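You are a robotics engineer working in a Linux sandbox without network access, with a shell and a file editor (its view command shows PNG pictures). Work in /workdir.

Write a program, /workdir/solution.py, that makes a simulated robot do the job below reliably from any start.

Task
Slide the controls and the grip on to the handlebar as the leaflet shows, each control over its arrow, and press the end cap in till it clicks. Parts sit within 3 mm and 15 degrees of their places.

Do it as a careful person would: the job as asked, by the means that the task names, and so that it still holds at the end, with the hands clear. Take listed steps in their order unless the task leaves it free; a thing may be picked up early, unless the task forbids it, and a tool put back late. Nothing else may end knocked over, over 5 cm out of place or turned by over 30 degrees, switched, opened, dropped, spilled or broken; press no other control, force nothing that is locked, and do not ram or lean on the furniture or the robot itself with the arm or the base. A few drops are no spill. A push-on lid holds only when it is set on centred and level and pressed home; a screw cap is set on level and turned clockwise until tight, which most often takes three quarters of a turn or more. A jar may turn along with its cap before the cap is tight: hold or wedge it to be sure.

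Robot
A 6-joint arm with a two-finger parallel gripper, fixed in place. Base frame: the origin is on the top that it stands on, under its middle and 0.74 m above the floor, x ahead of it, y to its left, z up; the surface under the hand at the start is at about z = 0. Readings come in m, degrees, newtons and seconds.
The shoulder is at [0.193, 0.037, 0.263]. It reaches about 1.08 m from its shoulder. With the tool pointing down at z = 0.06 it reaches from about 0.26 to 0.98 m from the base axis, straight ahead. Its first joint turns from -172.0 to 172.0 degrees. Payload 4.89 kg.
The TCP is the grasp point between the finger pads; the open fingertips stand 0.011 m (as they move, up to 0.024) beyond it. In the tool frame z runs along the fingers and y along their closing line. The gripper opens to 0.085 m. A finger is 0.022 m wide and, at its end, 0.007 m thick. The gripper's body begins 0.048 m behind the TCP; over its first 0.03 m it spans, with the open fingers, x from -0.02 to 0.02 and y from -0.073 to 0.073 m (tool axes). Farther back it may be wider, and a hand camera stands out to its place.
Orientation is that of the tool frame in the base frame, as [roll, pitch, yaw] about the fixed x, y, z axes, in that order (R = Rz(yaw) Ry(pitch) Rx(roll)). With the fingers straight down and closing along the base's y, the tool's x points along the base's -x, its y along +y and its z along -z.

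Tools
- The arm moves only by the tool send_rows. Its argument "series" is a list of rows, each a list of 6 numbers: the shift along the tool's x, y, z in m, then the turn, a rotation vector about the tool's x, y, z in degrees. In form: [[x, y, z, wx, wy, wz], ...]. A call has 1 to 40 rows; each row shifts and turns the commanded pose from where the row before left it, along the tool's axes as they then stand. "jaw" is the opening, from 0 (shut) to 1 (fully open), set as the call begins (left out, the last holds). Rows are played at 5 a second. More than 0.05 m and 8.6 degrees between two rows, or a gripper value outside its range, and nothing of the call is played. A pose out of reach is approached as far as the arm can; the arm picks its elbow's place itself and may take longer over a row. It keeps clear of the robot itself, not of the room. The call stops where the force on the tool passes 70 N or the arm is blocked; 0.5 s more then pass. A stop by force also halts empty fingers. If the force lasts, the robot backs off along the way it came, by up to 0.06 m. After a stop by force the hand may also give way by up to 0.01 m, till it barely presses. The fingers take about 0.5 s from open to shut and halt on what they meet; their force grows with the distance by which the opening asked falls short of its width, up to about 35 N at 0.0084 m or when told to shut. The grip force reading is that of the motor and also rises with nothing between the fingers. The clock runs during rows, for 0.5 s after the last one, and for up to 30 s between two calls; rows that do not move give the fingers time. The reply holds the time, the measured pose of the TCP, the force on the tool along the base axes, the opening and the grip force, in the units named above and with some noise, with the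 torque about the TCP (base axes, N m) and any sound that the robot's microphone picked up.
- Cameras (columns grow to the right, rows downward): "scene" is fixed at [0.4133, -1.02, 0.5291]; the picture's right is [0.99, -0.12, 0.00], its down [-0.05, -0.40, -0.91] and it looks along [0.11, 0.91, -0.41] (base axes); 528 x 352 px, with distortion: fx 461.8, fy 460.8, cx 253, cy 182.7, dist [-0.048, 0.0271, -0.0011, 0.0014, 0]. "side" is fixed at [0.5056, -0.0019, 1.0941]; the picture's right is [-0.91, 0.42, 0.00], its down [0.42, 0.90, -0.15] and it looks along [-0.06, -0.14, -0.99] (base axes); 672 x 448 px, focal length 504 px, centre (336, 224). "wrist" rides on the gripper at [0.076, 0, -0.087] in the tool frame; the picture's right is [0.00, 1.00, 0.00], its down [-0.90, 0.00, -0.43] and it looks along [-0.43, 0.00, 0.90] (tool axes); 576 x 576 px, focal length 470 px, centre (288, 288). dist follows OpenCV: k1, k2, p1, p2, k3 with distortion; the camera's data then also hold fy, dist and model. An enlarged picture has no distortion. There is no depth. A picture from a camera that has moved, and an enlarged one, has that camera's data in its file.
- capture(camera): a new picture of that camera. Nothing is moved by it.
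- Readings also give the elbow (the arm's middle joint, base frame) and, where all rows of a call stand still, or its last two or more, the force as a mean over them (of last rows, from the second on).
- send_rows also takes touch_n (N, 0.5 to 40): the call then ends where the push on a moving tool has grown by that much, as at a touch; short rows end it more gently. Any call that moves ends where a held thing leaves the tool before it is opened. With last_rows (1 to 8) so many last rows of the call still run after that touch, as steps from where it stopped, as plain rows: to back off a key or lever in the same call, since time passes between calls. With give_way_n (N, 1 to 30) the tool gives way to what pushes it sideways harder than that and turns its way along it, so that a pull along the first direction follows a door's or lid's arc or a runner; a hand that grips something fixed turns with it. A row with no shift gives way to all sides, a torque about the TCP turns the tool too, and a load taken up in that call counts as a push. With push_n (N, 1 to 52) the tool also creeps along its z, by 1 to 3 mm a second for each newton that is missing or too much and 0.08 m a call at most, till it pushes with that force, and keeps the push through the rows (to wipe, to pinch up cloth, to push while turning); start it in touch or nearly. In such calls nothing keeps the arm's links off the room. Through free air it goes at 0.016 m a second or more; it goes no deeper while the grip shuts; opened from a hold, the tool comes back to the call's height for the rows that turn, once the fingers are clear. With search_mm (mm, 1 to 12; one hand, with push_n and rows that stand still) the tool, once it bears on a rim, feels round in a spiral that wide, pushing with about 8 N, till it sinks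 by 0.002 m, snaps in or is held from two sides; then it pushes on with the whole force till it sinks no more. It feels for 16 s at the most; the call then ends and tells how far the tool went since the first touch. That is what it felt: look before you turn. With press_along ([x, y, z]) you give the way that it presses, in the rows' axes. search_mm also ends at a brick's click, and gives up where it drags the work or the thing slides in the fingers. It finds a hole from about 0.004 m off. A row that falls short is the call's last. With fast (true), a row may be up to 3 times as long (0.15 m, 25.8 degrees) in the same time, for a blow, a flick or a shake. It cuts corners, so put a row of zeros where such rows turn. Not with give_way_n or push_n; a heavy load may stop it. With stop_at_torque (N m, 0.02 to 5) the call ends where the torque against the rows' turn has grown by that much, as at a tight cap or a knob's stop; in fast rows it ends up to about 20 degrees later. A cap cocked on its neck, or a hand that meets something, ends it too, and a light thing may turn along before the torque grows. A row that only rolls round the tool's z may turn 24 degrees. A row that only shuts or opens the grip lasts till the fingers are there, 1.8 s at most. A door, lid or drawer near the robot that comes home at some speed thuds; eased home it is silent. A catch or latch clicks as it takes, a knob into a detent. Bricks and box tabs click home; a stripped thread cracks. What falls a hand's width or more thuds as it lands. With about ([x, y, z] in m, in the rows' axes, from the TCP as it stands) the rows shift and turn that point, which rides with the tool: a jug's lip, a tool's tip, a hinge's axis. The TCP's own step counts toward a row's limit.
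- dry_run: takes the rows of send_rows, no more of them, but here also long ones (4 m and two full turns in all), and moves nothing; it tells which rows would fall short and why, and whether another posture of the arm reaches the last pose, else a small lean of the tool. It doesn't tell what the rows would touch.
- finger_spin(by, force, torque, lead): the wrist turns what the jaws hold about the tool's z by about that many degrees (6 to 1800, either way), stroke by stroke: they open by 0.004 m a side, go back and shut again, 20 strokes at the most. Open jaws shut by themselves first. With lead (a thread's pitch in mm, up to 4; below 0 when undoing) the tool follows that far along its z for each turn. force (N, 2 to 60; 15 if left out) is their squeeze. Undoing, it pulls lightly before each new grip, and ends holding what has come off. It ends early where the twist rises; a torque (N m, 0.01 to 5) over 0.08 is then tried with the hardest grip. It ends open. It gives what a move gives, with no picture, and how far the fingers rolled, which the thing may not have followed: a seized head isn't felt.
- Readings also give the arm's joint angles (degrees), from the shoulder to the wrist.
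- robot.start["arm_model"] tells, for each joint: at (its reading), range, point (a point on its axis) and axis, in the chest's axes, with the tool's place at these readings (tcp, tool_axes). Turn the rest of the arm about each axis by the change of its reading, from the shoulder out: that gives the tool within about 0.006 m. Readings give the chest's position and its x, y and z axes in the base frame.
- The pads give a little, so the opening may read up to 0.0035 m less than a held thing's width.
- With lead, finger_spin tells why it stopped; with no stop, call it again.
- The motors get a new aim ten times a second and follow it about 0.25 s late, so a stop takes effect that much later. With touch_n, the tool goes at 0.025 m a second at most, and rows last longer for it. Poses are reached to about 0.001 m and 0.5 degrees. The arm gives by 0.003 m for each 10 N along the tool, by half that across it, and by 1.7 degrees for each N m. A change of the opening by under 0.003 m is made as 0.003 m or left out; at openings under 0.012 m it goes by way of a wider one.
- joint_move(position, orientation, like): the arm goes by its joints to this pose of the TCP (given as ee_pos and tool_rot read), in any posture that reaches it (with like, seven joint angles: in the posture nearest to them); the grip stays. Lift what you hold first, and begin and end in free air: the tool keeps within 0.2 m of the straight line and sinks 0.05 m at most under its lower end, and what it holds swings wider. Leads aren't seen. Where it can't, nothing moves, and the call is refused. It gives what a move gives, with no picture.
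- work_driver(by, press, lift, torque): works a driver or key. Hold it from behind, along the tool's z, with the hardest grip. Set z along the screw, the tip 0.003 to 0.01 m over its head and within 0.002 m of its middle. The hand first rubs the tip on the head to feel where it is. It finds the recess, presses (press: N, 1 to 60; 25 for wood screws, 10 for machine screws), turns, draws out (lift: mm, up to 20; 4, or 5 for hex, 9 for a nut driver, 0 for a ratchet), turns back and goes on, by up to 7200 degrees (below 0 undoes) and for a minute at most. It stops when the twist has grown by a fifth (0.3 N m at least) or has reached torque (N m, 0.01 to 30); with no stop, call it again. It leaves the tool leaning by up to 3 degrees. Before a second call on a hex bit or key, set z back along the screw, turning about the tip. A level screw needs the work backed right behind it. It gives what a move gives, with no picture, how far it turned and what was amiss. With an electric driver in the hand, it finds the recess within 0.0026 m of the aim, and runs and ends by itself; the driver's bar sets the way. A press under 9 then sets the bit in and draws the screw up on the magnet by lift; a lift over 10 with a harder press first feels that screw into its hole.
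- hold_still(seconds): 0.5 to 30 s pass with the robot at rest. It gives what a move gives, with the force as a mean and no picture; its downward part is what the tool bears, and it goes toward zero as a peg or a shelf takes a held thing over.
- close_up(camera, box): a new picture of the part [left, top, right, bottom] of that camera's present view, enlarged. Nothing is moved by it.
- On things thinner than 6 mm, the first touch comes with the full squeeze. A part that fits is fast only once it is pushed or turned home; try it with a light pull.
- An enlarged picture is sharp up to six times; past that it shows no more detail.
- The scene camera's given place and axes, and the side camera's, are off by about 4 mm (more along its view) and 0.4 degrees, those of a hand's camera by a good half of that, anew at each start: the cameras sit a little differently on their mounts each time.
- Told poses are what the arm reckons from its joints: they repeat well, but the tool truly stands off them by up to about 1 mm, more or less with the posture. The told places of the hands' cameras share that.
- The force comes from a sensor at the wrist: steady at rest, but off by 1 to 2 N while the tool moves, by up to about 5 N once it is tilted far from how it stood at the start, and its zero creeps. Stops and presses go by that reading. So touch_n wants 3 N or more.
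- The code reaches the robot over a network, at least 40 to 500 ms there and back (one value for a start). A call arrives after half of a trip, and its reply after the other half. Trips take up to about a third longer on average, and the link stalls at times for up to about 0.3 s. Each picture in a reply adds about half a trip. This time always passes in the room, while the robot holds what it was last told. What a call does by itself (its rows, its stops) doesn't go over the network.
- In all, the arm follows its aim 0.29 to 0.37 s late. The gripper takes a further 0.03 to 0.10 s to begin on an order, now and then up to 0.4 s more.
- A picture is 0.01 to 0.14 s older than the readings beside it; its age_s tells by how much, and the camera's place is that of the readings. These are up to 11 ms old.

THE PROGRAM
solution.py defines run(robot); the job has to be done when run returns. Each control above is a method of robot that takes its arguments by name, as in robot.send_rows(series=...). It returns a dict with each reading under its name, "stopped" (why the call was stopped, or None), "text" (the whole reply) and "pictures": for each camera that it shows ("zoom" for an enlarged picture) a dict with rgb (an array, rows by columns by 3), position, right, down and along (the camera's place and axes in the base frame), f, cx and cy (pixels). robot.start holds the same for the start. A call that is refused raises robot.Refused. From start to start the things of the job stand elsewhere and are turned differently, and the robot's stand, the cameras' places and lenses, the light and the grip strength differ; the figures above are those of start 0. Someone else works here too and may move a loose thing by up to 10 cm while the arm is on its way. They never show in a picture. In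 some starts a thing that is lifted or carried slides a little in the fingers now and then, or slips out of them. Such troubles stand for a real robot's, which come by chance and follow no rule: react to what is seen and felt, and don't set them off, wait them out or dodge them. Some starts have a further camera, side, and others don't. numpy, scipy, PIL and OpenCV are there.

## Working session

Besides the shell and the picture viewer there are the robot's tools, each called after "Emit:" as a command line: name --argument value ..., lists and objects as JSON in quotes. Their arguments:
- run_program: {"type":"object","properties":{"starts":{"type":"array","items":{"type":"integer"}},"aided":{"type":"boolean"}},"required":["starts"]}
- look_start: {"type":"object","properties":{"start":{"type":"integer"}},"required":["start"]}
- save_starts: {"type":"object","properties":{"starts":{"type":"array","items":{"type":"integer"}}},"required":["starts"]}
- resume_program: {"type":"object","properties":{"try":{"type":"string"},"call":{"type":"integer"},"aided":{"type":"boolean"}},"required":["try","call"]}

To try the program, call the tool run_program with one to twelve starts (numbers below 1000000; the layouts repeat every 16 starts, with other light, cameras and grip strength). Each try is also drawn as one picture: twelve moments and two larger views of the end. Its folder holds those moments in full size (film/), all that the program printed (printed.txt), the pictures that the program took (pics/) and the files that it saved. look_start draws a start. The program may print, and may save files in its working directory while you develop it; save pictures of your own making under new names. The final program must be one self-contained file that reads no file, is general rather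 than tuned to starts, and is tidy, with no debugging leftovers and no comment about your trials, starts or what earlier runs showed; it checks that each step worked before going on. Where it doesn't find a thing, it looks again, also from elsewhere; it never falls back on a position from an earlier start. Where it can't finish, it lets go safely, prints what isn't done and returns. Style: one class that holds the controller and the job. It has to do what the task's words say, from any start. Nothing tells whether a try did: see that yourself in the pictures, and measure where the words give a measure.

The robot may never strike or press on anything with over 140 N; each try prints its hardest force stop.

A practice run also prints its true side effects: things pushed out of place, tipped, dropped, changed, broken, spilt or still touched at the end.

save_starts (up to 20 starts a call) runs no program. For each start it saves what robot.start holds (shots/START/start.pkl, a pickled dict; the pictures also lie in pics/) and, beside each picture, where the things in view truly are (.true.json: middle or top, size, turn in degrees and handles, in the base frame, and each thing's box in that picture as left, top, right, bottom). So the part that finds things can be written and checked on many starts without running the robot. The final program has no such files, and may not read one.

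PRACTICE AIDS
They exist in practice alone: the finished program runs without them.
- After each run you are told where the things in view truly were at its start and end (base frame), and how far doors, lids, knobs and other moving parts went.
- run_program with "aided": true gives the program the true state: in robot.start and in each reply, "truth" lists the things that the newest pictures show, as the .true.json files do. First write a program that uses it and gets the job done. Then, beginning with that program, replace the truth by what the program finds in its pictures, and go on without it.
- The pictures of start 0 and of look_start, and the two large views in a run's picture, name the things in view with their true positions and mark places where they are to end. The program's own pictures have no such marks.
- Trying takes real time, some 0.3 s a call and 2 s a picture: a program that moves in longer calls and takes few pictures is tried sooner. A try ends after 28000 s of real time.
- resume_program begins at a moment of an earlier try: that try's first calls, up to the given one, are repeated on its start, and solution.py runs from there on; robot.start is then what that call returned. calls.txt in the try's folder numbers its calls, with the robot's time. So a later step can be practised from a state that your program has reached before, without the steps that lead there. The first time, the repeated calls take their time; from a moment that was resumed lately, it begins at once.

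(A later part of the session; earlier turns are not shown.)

Emit:
run_program --starts '[78,79,80,81,82,83]'

```text
start 78: the program ran to its end; ended at 941 s after 378 calls; force stops 0; side effects: none; picture: runs/061_start78/film.png
truly, at the start (base frame, m): clip-on display middle [0.409, -0.019, 0.026], turned -138.0 degrees; bike bell middle [0.429, -0.136, 0.022], turned 44.0 degrees; cut-out brake lever middle [0.383, 0.085, 0.073], turned 51.0 degrees; blue paddle throttle middle [0.827, -0.432, 0.011], turned 88.0 degrees; grip collar middle [0.558, 0.04, 0.014], turned -68.0 degrees; rubber grip middle [0.679, -0.238, 0.054], turned 85.0 degrees; bar end cap middle [0.827, -0.154, 0.012], turned -56.0 degrees; handlebar stand middle [0.598, -0.124, 0.118], turned -45.0 degrees; handlebar kit board middle [0.59, -0.131, 0.005], turned -45.0 degrees
truly, at the end (base frame, m): clip-on display middle [0.593, -0.129, 0.066], turned -46.0 degrees; bike bell middle [0.586, -0.111, 0.082], turned -136.0 degrees; cut-out brake lever middle [0.613, -0.105, 0.147], turned 136.0 degrees; blue paddle throttle middle [0.609, -0.134, 0.114], turned 48.0 degrees; grip collar middle [0.598, -0.124, 0.13], turned 7.0 degrees; rubber grip middle [0.598, -0.124, 0.18], turned 68.0 degrees; bar end cap middle [0.598, -0.124, 0.224], turned -22.0 degrees; handlebar stand middle [0.598, -0.124, 0.118], turned -45.0 degrees; handlebar kit board middle [0.591, -0.131, 0.005], turned -45.0 degrees; handlebar leaflet middle [0.554, 0.254, 0.133], turned -41.0 degrees
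display: it isn't in the fingers as it should be
cap: the arm didn't arrive (stopped in row 16: the held thing left the tool; the commanded pose is now the measured one)
All parts are at their places.

start 79: the program ran to its end; ended at 715 s after 316 calls; force stops 0; side effects: none; picture: runs/061_start79/film.png
truly, at the start (base frame, m): clip-on display middle [0.58, -0.261, 0.026], turned 23.0 degrees; bike bell middle [0.343, -0.144, 0.017], turned -130.0 degrees; cut-out brake lever middle [0.327, 0.113, 0.073], turned 1.0 degrees; blue paddle throttle middle [0.691, -0.378, 0.011], turned 94.0 degrees; grip collar middle [0.485, 0.068, 0.014], turned -122.0 degrees; rubber grip middle [0.79, -0.187, 0.045], turned -136.0 degrees; bar end cap middle [0.669, -0.011, 0.012], turned 65.0 degrees; handlebar stand middle [0.491, -0.088, 0.118], turned -45.0 degrees; handlebar kit board middle [0.484, -0.095, 0.005], turned -45.0 degrees
truly, at the end (base frame, m): clip-on display middle [0.487, -0.094, 0.066], turned -46.0 degrees; bike bell middle [0.48, -0.076, 0.082], turned -137.0 degrees; cut-out brake lever middle [0.508, -0.07, 0.147], turned 134.0 degrees; blue paddle throttle middle [0.502, -0.099, 0.114], turned 45.0 degrees; grip collar middle [0.491, -0.089, 0.13], turned 8.0 degrees; rubber grip middle [0.492, -0.088, 0.18], turned -153.0 degrees; bar end cap middle [0.492, -0.088, 0.224], turned 50.0 degrees; handlebar stand middle [0.492, -0.088, 0.118], turned -45.0 degrees; handlebar kit board middle [0.484, -0.095, 0.005], turned -45.0 degrees; handlebar leaflet middle [0.447, 0.294, 0.133], turned -45.0 degrees
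All parts are at their places.

start 80: the program ran to its end; ended at 982 s after 419 calls; force stops 0; side effects: none; picture: runs/061_start80/film.png
truly, at the start (base frame, m): clip-on display middle [0.342, -0.015, 0.026], turned 90.0 degrees; bike bell middle [0.594, -0.356, 0.022], turned -163.0 degrees; cut-out brake lever middle [0.416, 0.06, 0.073], turned 102.0 degrees; blue paddle throttle middle [0.701, -0.386, 0.02], turned -98.0 degrees; grip collar middle [0.722, -0.07, 0.005], turned -52.0 degrees; rubber grip middle [0.828, -0.302, 0.054], turned -123.0 degrees; bar end cap middle [0.648, -0.233, 0.021], turned 125.0 degrees; handlebar stand middle [0.562, -0.159, 0.118], turned -45.0 degrees; handlebar kit board middle [0.555, -0.166, 0.005], turned -45.0 degrees
truly, at the end (base frame, m): clip-on display middle [0.557, -0.164, 0.066], turned -46.0 degrees; bike bell middle [0.551, -0.146, 0.082], turned -137.0 degrees; cut-out brake lever middle [0.578, -0.14, 0.147], turned 134.0 degrees; blue paddle throttle middle [0.573, -0.169, 0.114], turned 47.0 degrees; grip collar middle [0.563, -0.159, 0.13], turned -67.0 degrees; rubber grip middle [0.562, -0.159, 0.18], turned -171.0 degrees; bar end cap middle [0.562, -0.159, 0.224], turned 58.0 degrees; handlebar stand middle [0.562, -0.159, 0.118], turned -45.0 degrees; handlebar kit board middle [0.555, -0.166, 0.005], turned -45.0 degrees; handlebar leaflet middle [0.524, 0.22, 0.133], turned -46.0 degrees
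display: the arm didn't arrive (stopped in row 9: the held thing left the tool; the commanded pose is now the measured one)
display: the arm didn't arrive (stopped in row 38: the held thing left the tool; the commanded pose is now the measured one)
throttle: it isn't in the fingers as it should be
throttle: the arm didn't arrive (stopped in row 8: the held thing left the tool; the commanded pose is now the measured one)
All parts are at their places.

start 81: the program ran to its end; ended at 793 s after 348 calls; force stops 0; side effects: none; picture: runs/061_start81/film.png
truly, at the start (base frame, m): clip-on display middle [0.682, -0.395, 0.026], turned 41.0 degrees; bike bell middle [0.416, -0.188, 0.018], turned 117.0 degrees; cut-out brake lever middle [0.68, -0.297, 0.073], turned -126.0 degrees; blue paddle throttle middle [0.211, -0.214, 0.02], turned -176.0 degrees; grip collar middle [0.548, -0.33, 0.014], turned 163.0 degrees; rubber grip middle [0.181, -0.354, 0.054], turned -133.0 degrees; bar end cap middle [0.42, -0.506, 0.012], turned -83.0 degrees; handlebar stand middle [0.44, -0.335, 0.118], turned -180.0 degrees; handlebar kit board middle [0.44, -0.325, 0.005], turned -180.0 degrees
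truly, at the end (base frame, m): clip-on display middle [0.44, -0.329, 0.066], turned 179.0 degrees; bike bell middle [0.458, -0.336, 0.082], turned 88.0 degrees; cut-out brake lever middle [0.442, -0.36, 0.147], turned -2.0 degrees; blue paddle throttle middle [0.425, -0.336, 0.114], turned -89.0 degrees; grip collar middle [0.441, -0.336, 0.13], turned 130.0 degrees; rubber grip middle [0.44, -0.336, 0.18], turned 160.0 degrees; bar end cap middle [0.441, -0.336, 0.225], turned 138.0 degrees; handlebar stand middle [0.44, -0.336, 0.118], turned -180.0 degrees; handlebar kit board middle [0.44, -0.325, 0.005], turned -180.0 degrees; handlebar leaflet middle [0.74, -0.57, 0.133], turned 177.0 degrees
cap: there is no free way for the arm
All parts are at their places.

start 82: the program ran to its end; ended at 809 s after 350 calls; force stops 0; side effects: none; picture: runs/061_start82/film.png
truly, at the start (base frame, m): clip-on display middle [0.752, -0.385, 0.026], turned 73.0 degrees; bike bell middle [0.55, -0.198, 0.022], turned 27.0 degrees; cut-out brake lever middle [0.672, -0.336, 0.073], turned 168.0 degrees; blue paddle throttle middle [0.196, -0.275, 0.02], turned -165.0 degrees; grip collar middle [0.444, -0.514, 0.005], turned 94.0 degrees; rubber grip middle [0.136, -0.472, 0.045], turned -112.0 degrees; bar end cap middle [0.384, -0.468, 0.012], turned -13.0 degrees; handlebar stand middle [0.44, -0.335, 0.118], turned 180.0 degrees
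truly, at the end (base frame, m): clip-on display middle [0.44, -0.328, 0.066], turned 179.0 degrees; bike bell middle [0.457, -0.336, 0.082], turned 88.0 degrees; cut-out brake lever middle [0.441, -0.359, 0.147], turned -2.0 degrees; blue paddle throttle middle [0.425, -0.335, 0.114], turned -89.0 degrees; grip collar middle [0.44, -0.335, 0.13], turned -86.0 degrees; rubber grip middle [0.44, -0.335, 0.18], turned -172.0 degrees; bar end cap middle [0.44, -0.335, 0.224], turned -91.0 degrees; handlebar stand middle [0.44, -0.335, 0.118], turned 180.0 degrees; handlebar kit board middle [0.44, -0.325, 0.004], turned -180.0 degrees; handlebar leaflet middle [0.71, -0.575, 0.133], turned 180.0 degrees
throttle: it isn't where it was
grip: it isn't in the fingers as it should be
All parts are at their places.

start 83: the program ran to its end; ended at 902 s after 387 calls; force stops 0; side effects: none; picture: runs/061_start83/film.png
truly, at the start (base frame, m): clip-on display middle [0.301, -0.313, 0.026], turned 71.0 degrees; bike bell middle [0.177, -0.305, 0.013], turned 175.0 degrees; cut-out brake lever middle [0.325, -0.207, 0.073], turned -165.0 degrees; blue paddle throttle middle [0.249, -0.691, 0.02], turned 72.0 degrees; grip collar middle [0.336, -0.599, 0.014], turned -137.0 degrees; rubber grip middle [0.374, -0.727, 0.054], turned -38.0 degrees; bar end cap middle [0.442, -0.56, 0.021], turned 108.0 degrees; handlebar leaflet middle [0.567, -0.136, 0.133], turned -90.0 degrees; handlebar stand middle [0.335, -0.46, 0.118], turned -90.0 degrees; handlebar kit board middle [0.325, -0.46, 0.005], turned -90.0 degrees
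truly, at the end (base frame, m): clip-on display middle [0.328, -0.461, 0.066], turned -90.0 degrees; bike bell middle [0.335, -0.443, 0.082], turned -179.0 degrees; cut-out brake lever middle [0.359, -0.459, 0.147], turned 89.0 degrees; blue paddle throttle middle [0.335, -0.476, 0.114], turned 2.0 degrees; grip collar middle [0.335, -0.46, 0.13], turned -15.0 degrees; rubber grip middle [0.335, -0.46, 0.18], turned -97.0 degrees; bar end cap middle [0.335, -0.46, 0.224], turned 22.0 degrees; handlebar stand middle [0.335, -0.46, 0.118], turned -90.0 degrees; handlebar kit board middle [0.325, -0.46, 0.005], turned -90.0 degrees
display: the arm didn't arrive (stopped in row 8: the held thing left the tool; the commanded pose is now the measured one)
lever: the arm didn't arrive (stopped in row 11: the held thing left the tool; the commanded pose is now the measured one)
All parts are at their places.
```

Emit:
run_program --starts '[84,85,86,87,88,89]'

```text
start 84: the program ran to its end; ended at 1142 s after 475 calls; force stops 0; side effects: none; picture: runs/062_start84/film.png
truly, at the start (base frame, m): clip-on display middle [0.407, -0.04, 0.026], turned 164.0 degrees; bike bell middle [0.538, -0.243, 0.022], turned 131.0 degrees; cut-out brake lever middle [0.411, 0.053, 0.073], turned -130.0 degrees; blue paddle throttle middle [0.691, -0.436, 0.011], turned -134.0 degrees; grip collar middle [0.519, 0.117, 0.012], turned -133.0 degrees; rubber grip middle [0.8, -0.33, 0.054], turned -148.0 degrees; bar end cap middle [0.699, -0.189, 0.021], turned 46.0 degrees; handlebar stand middle [0.598, -0.124, 0.118], turned -45.0 degrees; handlebar kit board middle [0.59, -0.131, 0.005], turned -45.0 degrees
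truly, at the end (base frame, m): clip-on display middle [0.592, -0.129, 0.066], turned -48.0 degrees; bike bell middle [0.586, -0.111, 0.082], turned -139.0 degrees; cut-out brake lever middle [0.616, -0.107, 0.147], turned 129.0 degrees; blue paddle throttle middle [0.609, -0.135, 0.114], turned 47.0 degrees; grip collar middle [0.598, -0.124, 0.13], turned -43.0 degrees; rubber grip middle [0.598, -0.124, 0.18], turned -156.0 degrees; bar end cap middle [0.598, -0.124, 0.224], turned 36.0 degrees; handlebar stand middle [0.598, -0.124, 0.118], turned -45.0 degrees; handlebar kit board middle [0.591, -0.131, 0.005], turned -45.0 degrees; handlebar leaflet middle [0.576, 0.237, 0.133], turned -45.0 degrees
bell: the arm didn't arrive (stopped in row 4: the held thing left the tool; the commanded pose is now the measured one)
throttle: the fingers didn't shut on it
throttle: the arm didn't arrive (stopped in row 34: the held thing left the tool; the commanded pose is now the measured one)
throttle: the arm didn't arrive (stopped in row 17: the held thing left the tool; the commanded pose is now the measured one)
bell: it has been turned off its arrow
All parts are at their places.

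start 85: the program ran to its end; ended at 775 s after 342 calls; force stops 0; side effects: none; picture: runs/062_start85/film.png
truly, at the start (base frame, m): clip-on display middle [0.379, 0.007, 0.026], turned -20.0 degrees; bike bell middle [0.57, -0.301, 0.017], turned 40.0 degrees; cut-out brake lever middle [0.33, 0.103, 0.073], turned 153.0 degrees; blue paddle throttle middle [0.657, -0.268, 0.02], turned -30.0 degrees; grip collar middle [0.419, 0.066, 0.014], turned -118.0 degrees; rubber grip middle [0.799, -0.303, 0.016], turned 44.0 degrees; bar end cap middle [0.677, -0.173, 0.021], turned 36.0 degrees; handlebar stand middle [0.527, -0.053, 0.118], turned -45.0 degrees; handlebar kit board middle [0.52, -0.06, 0.005], turned -45.0 degrees
truly, at the end (base frame, m): clip-on display middle [0.522, -0.058, 0.066], turned -45.0 degrees; bike bell middle [0.514, -0.041, 0.082], turned -136.0 degrees; cut-out brake lever middle [0.543, -0.035, 0.147], turned 134.0 degrees; blue paddle throttle middle [0.537, -0.064, 0.114], turned 46.0 degrees; grip collar middle [0.526, -0.053, 0.13], turned 76.0 degrees; rubber grip middle [0.527, -0.053, 0.18], turned -68.0 degrees; bar end cap middle [0.527, -0.053, 0.224], turned 12.0 degrees; handlebar stand middle [0.527, -0.053, 0.118], turned -45.0 degrees; handlebar kit board middle [0.52, -0.06, 0.005], turned -45.0 degrees; handlebar leaflet middle [0.524, 0.289, 0.133], turned -44.0 degrees
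All parts are at their places.

start 86: the program ran to its end; ended at 1554 s after 668 calls; force stops 0; side effects: none; picture: runs/062_start86/film.png
truly, at the start (base frame, m): clip-on display middle [0.494, -0.058, 0.026], turned 34.0 degrees; bike bell middle [0.576, -0.288, 0.022], turned 177.0 degrees; cut-out brake lever middle [0.393, 0.013, 0.073], turned 38.0 degrees; blue paddle throttle middle [0.772, -0.349, 0.02], turned 4.0 degrees; grip collar middle [0.73, -0.053, 0.005], turned 88.0 degrees; rubber grip middle [0.708, -0.262, 0.054], turned 168.0 degrees; bar end cap middle [0.804, -0.129, 0.012], turned -60.0 degrees; handlebar stand middle [0.598, -0.124, 0.118], turned -45.0 degrees; handlebar kit board middle [0.59, -0.131, 0.005], turned -45.0 degrees
truly, at the end (base frame, m): clip-on display middle [0.592, -0.128, 0.066], turned -45.0 degrees; bike bell middle [0.585, -0.111, 0.082], turned -134.0 degrees; cut-out brake lever middle [0.613, -0.104, 0.147], turned 134.0 degrees; blue paddle throttle middle [0.608, -0.134, 0.114], turned 45.0 degrees; grip collar middle [0.597, -0.123, 0.13], turned 136.0 degrees; rubber grip middle [0.597, -0.123, 0.18], turned -113.0 degrees; bar end cap middle [1.083, -0.115, 0.007], turned -38.0 degrees; handlebar stand middle [0.597, -0.123, 0.118], turned -45.0 degrees; handlebar kit board middle [0.59, -0.131, 0.005], turned -45.0 degrees
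display: the arm didn't arrive (stopped in row 19: the held thing left the tool; the commanded pose is now the measured one)
display: it isn't in the fingers as it should be
display: the arm didn't arrive (stopped in row 6: the held thing left the tool; the commanded pose is now the measured one)
grip: the arm didn't arrive (stopped in row 8: the held thing left the tool; the commanded pose is now the measured one)
cap: the arm didn't arrive (stopped in row 5: the held thing left the tool; the commanded pose is now the measured one)
cap: the fingers didn't shut on it
cap: the hand can't get at it
cap: the hand can't get at it
cap: the hand can't get at it
cap: the hand can't get at it
cap: the hand can't get at it
cap: the hand can't get at it
cap: the hand can't get at it
cap: the hand can't get at it
cap: the hand can't get at it
cap: the hand can't get at it
cap: the hand can't get at it
cap: the hand can't get at it
cap: the hand can't get at it
cap: the hand can't get at it
cap: the hand can't get at it
cap: the hand can't get at it
cap: the hand can't get at it
cap: the hand can't get at it
cap: the hand can't get at it
cap: the hand can't get at it
cap: the hand can't get at it
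cap: the hand can't get at it
cap: the hand can't get at it
cap: the hand can't get at it
cap: the hand can't get at it
Not done: the cap isn't at its place: the hand can't get at it; not on the bar: cap

start 87: the program ran to its end; ended at 752 s after 305 calls; force stops 0; side effects: none; picture: runs/062_start87/film.png
truly, at the start (base frame, m): clip-on display middle [0.61, -0.275, 0.026], turned -4.0 degrees; bike bell middle [0.324, -0.225, 0.022], turned 90.0 degrees; cut-out brake lever middle [0.678, -0.361, 0.073], turned -17.0 degrees; blue paddle throttle middle [0.205, -0.2, 0.019], turned 162.0 degrees; grip collar middle [0.351, -0.498, 0.005], turned -174.0 degrees; rubber grip middle [0.191, -0.434, 0.054], turned -83.0 degrees; bar end cap middle [0.291, -0.468, 0.012], turned -79.0 degrees; handlebar stand middle [0.44, -0.335, 0.118], turned -180.0 degrees; handlebar kit board middle [0.44, -0.325, 0.005], turned -180.0 degrees
truly, at the end (base frame, m): clip-on display middle [0.44, -0.328, 0.066], turned 179.0 degrees; bike bell middle [0.457, -0.335, 0.082], turned 87.0 degrees; cut-out brake lever middle [0.442, -0.359, 0.147], turned -1.0 degrees; blue paddle throttle middle [0.425, -0.335, 0.114], turned -89.0 degrees; grip collar middle [0.44, -0.334, 0.13], turned 97.0 degrees; rubber grip middle [0.44, -0.335, 0.18], turned -126.0 degrees; bar end cap middle [0.44, -0.335, 0.224], turned -151.0 degrees; handlebar stand middle [0.44, -0.335, 0.118], turned -180.0 degrees; handlebar kit board middle [0.44, -0.325, 0.005], turned -180.0 degrees; handlebar leaflet middle [0.713, -0.569, 0.133], turned 179.0 degrees
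display: it isn't where it was
All parts are at their places.

start 88: the program ran to its end; ended at 792 s after 361 calls; force stops 0; side effects: none; picture: runs/062_start88/film.png
truly, at the start (base frame, m): clip-on display middle [0.326, -0.103, 0.026], turned 132.0 degrees; bike bell middle [0.516, -0.417, 0.013], turned 121.0 degrees; cut-out brake lever middle [0.37, 0.04, 0.073], turned -88.0 degrees; blue paddle throttle middle [0.728, -0.442, 0.019], turned 61.0 degrees; grip collar middle [0.427, -0.089, 0.014], turned -111.0 degrees; rubber grip middle [0.829, -0.25, 0.016], turned -44.0 degrees; bar end cap middle [0.672, -0.202, 0.021], turned 70.0 degrees; handlebar stand middle [0.527, -0.194, 0.118], turned -45.0 degrees; handlebar kit board middle [0.52, -0.202, 0.005], turned -45.0 degrees; handlebar leaflet middle [0.513, 0.153, 0.133], turned -42.0 degrees
truly, at the end (base frame, m): clip-on display middle [0.523, -0.2, 0.066], turned -45.0 degrees; bike bell middle [0.515, -0.182, 0.082], turned -135.0 degrees; cut-out brake lever middle [0.543, -0.176, 0.147], turned 135.0 degrees; blue paddle throttle middle [0.538, -0.205, 0.114], turned 47.0 degrees; grip collar middle [0.528, -0.194, 0.13], turned -38.0 degrees; rubber grip middle [0.528, -0.194, 0.18], turned 112.0 degrees; bar end cap middle [0.528, -0.194, 0.224], turned 44.0 degrees; handlebar stand middle [0.528, -0.194, 0.118], turned -45.0 degrees; handlebar kit board middle [0.52, -0.201, 0.005], turned -45.0 degrees; handlebar leaflet middle [0.513, 0.153, 0.133], turned -42.0 degrees
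grip: it has jammed part of the way on
cap: the arm didn't arrive (stopped in row 6: the held thing left the tool; the commanded pose is now the measured one)
All parts are at their places.

start 89: the program ran to its end; ended at 1737 s after 671 calls; force stops 0; side effects: none; picture: runs/062_start89/film.png
truly, at the start (base frame, m): clip-on display middle [0.614, -0.255, 0.026], turned 60.0 degrees; bike bell middle [0.318, -0.18, 0.018], turned 154.0 degrees; cut-out brake lever middle [0.722, -0.383, 0.073], turned -19.0 degrees; blue paddle throttle middle [0.174, -0.213, 0.02], turned 32.0 degrees; grip collar middle [0.358, -0.451, 0.012], turned 56.0 degrees; rubber grip middle [0.187, -0.331, 0.054], turned -108.0 degrees; bar end cap middle [0.435, -0.478, 0.012], turned -180.0 degrees; handlebar stand middle [0.44, -0.335, 0.118], turned -180.0 degrees; handlebar kit board middle [0.44, -0.325, 0.005], turned -180.0 degrees
truly, at the end (base frame, m): clip-on display middle [0.44, -0.329, 0.066], turned -180.0 degrees; bike bell middle [0.458, -0.336, 0.082], turned 88.0 degrees; cut-out brake lever middle [0.443, -0.359, 0.147], turned 0.0 degrees; blue paddle throttle middle [0.425, -0.336, 0.114], turned -87.0 degrees; grip collar middle [0.44, -0.336, 0.13], turned -60.0 degrees; rubber grip middle [0.44, -0.336, 0.18], turned -171.0 degrees; bar end cap middle [0.44, -0.335, 0.224], turned 163.0 degrees; handlebar stand middle [0.44, -0.335, 0.118], turned -180.0 degrees; handlebar kit board middle [0.44, -0.325, 0.005], turned -180.0 degrees; handlebar leaflet middle [0.705, -0.568, 0.133], turned 179.0 degrees
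bell: the arm didn't arrive (stopped in row 7: the held thing left the tool; the commanded pose is now the measured one)
bell: the arm didn't arrive (stopped in row 6: the held thing left the tool; the commanded pose is now the measured one)
bell: the arm didn't arrive (stopped in row 6: the held thing left the tool; the commanded pose is now the measured one)
bell: the arm didn't arrive (stopped in row 4: the held thing left the tool; the commanded pose is now the measured one)
bell: the arm didn't arrive (stopped in row 8: the held thing left the tool; the commanded pose is now the measured one)
lever: it isn't in the fingers as it should be
throttle: the arm didn't arrive (stopped in row 13: the held thing left the tool; the commanded pose is now the measured one)
bell: it has been turned off its arrow
throttle: it isn't in the fingers as it should be
All parts are at their places.
```

View /workdir/runs/062_start86/film.png

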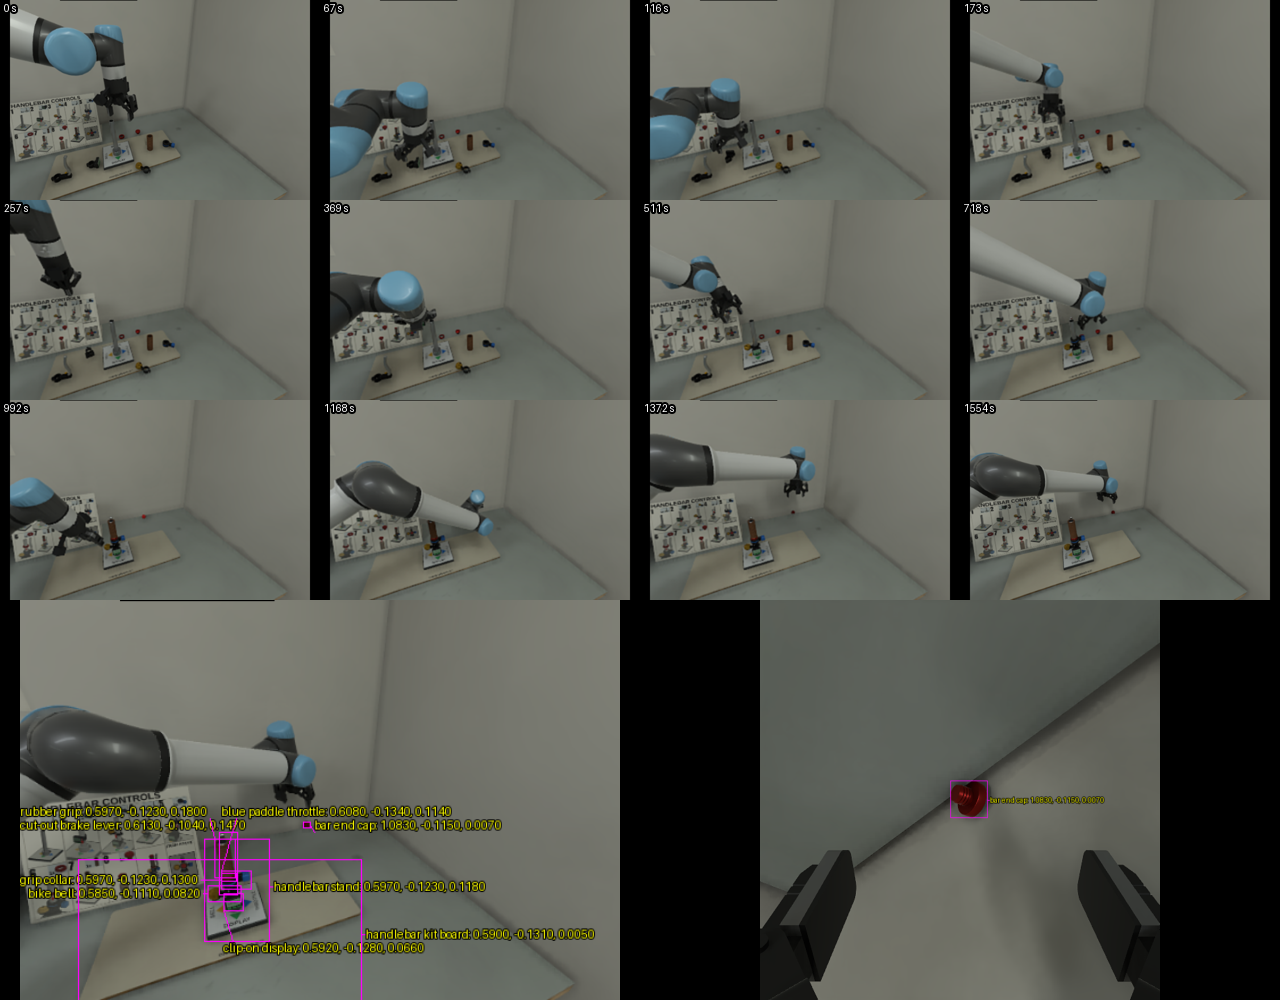

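View /workdir/runs/062_start89/film.png

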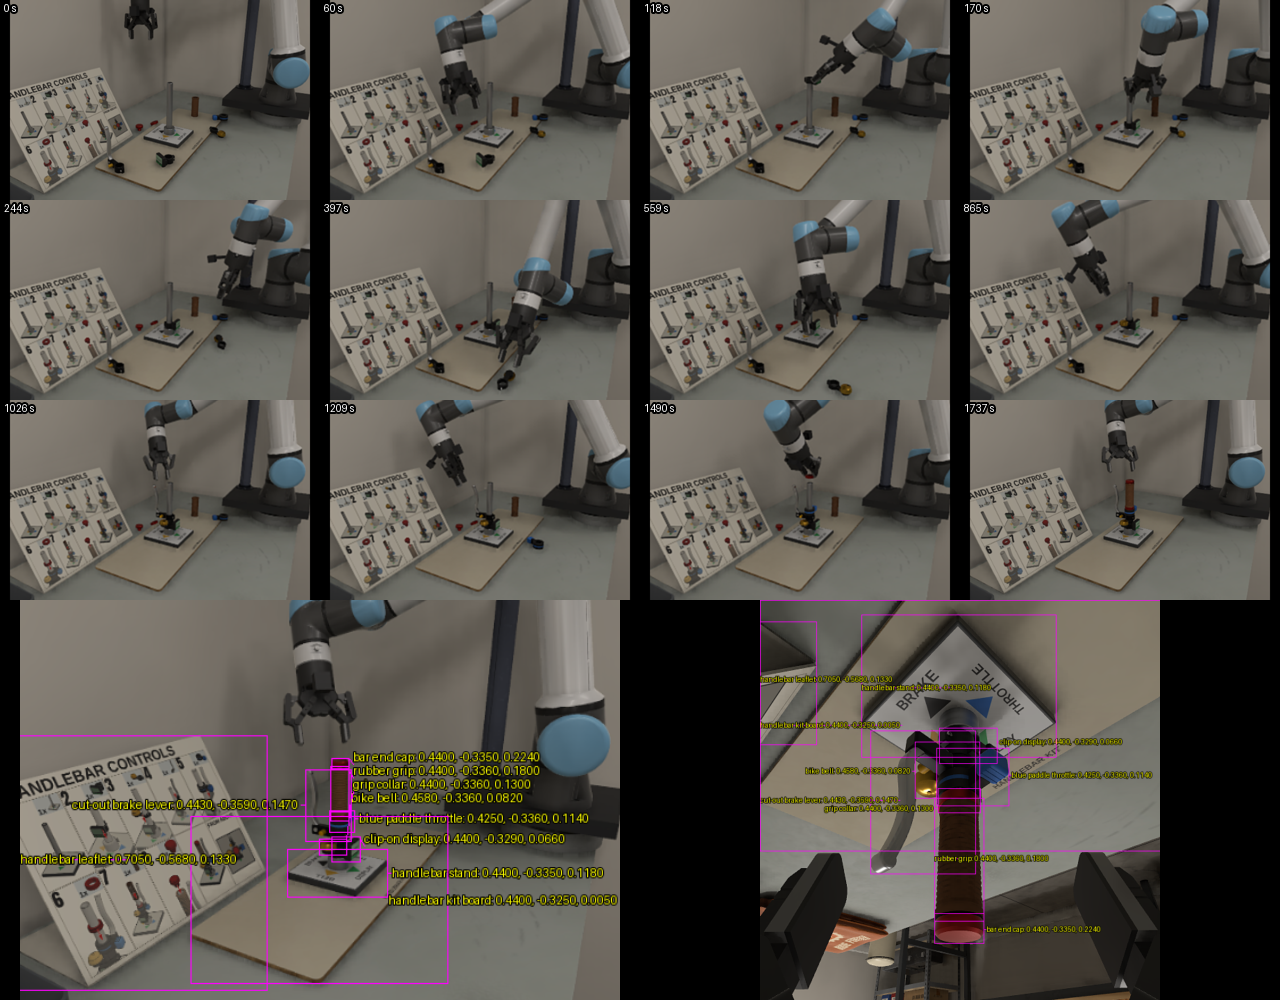

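```bash
cd /workdir; cmp solution.py runs/062_start89/solution.py && cmp solution.py runs/061_start78/solution.py && echo same; grep -n "^class \|^def run\|^import\|^from" solution.py; grep -n -i "debug\|truth\|pickle\|open(\|trial\|start [0-9]" solution.py; for d in runs/061_* runs/062_*; do echo $d $(grep -c "left the tool" $d/printed.txt) $(grep -c "isn't in the fingers" $d/printed.txt); done
```

```text
same
7:import collections
8:import functools
9:import heapq
10:import itertools
11:from types import SimpleNamespace
13:import cv2
14:import numpy as np
15:from numpy.linalg import inv, norm
16:from scipy.optimize import minimize
17:from scipy.spatial import ConvexHull, cKDTree
18:from scipy.spatial.transform import Rotation
795:class HandlebarFitter:
2009:def run(robot):
runs/061_start78 1 1
runs/061_start79 0 0
runs/061_start80 3 1
runs/061_start81 0 0
runs/061_start82 0 1
runs/061_start83 2 0
runs/062_start84 3 0
runs/062_start85 0 0
runs/062_start86 4 1
runs/062_start87 0 0
runs/062_start88 1 0
runs/062_start89 6 2
```

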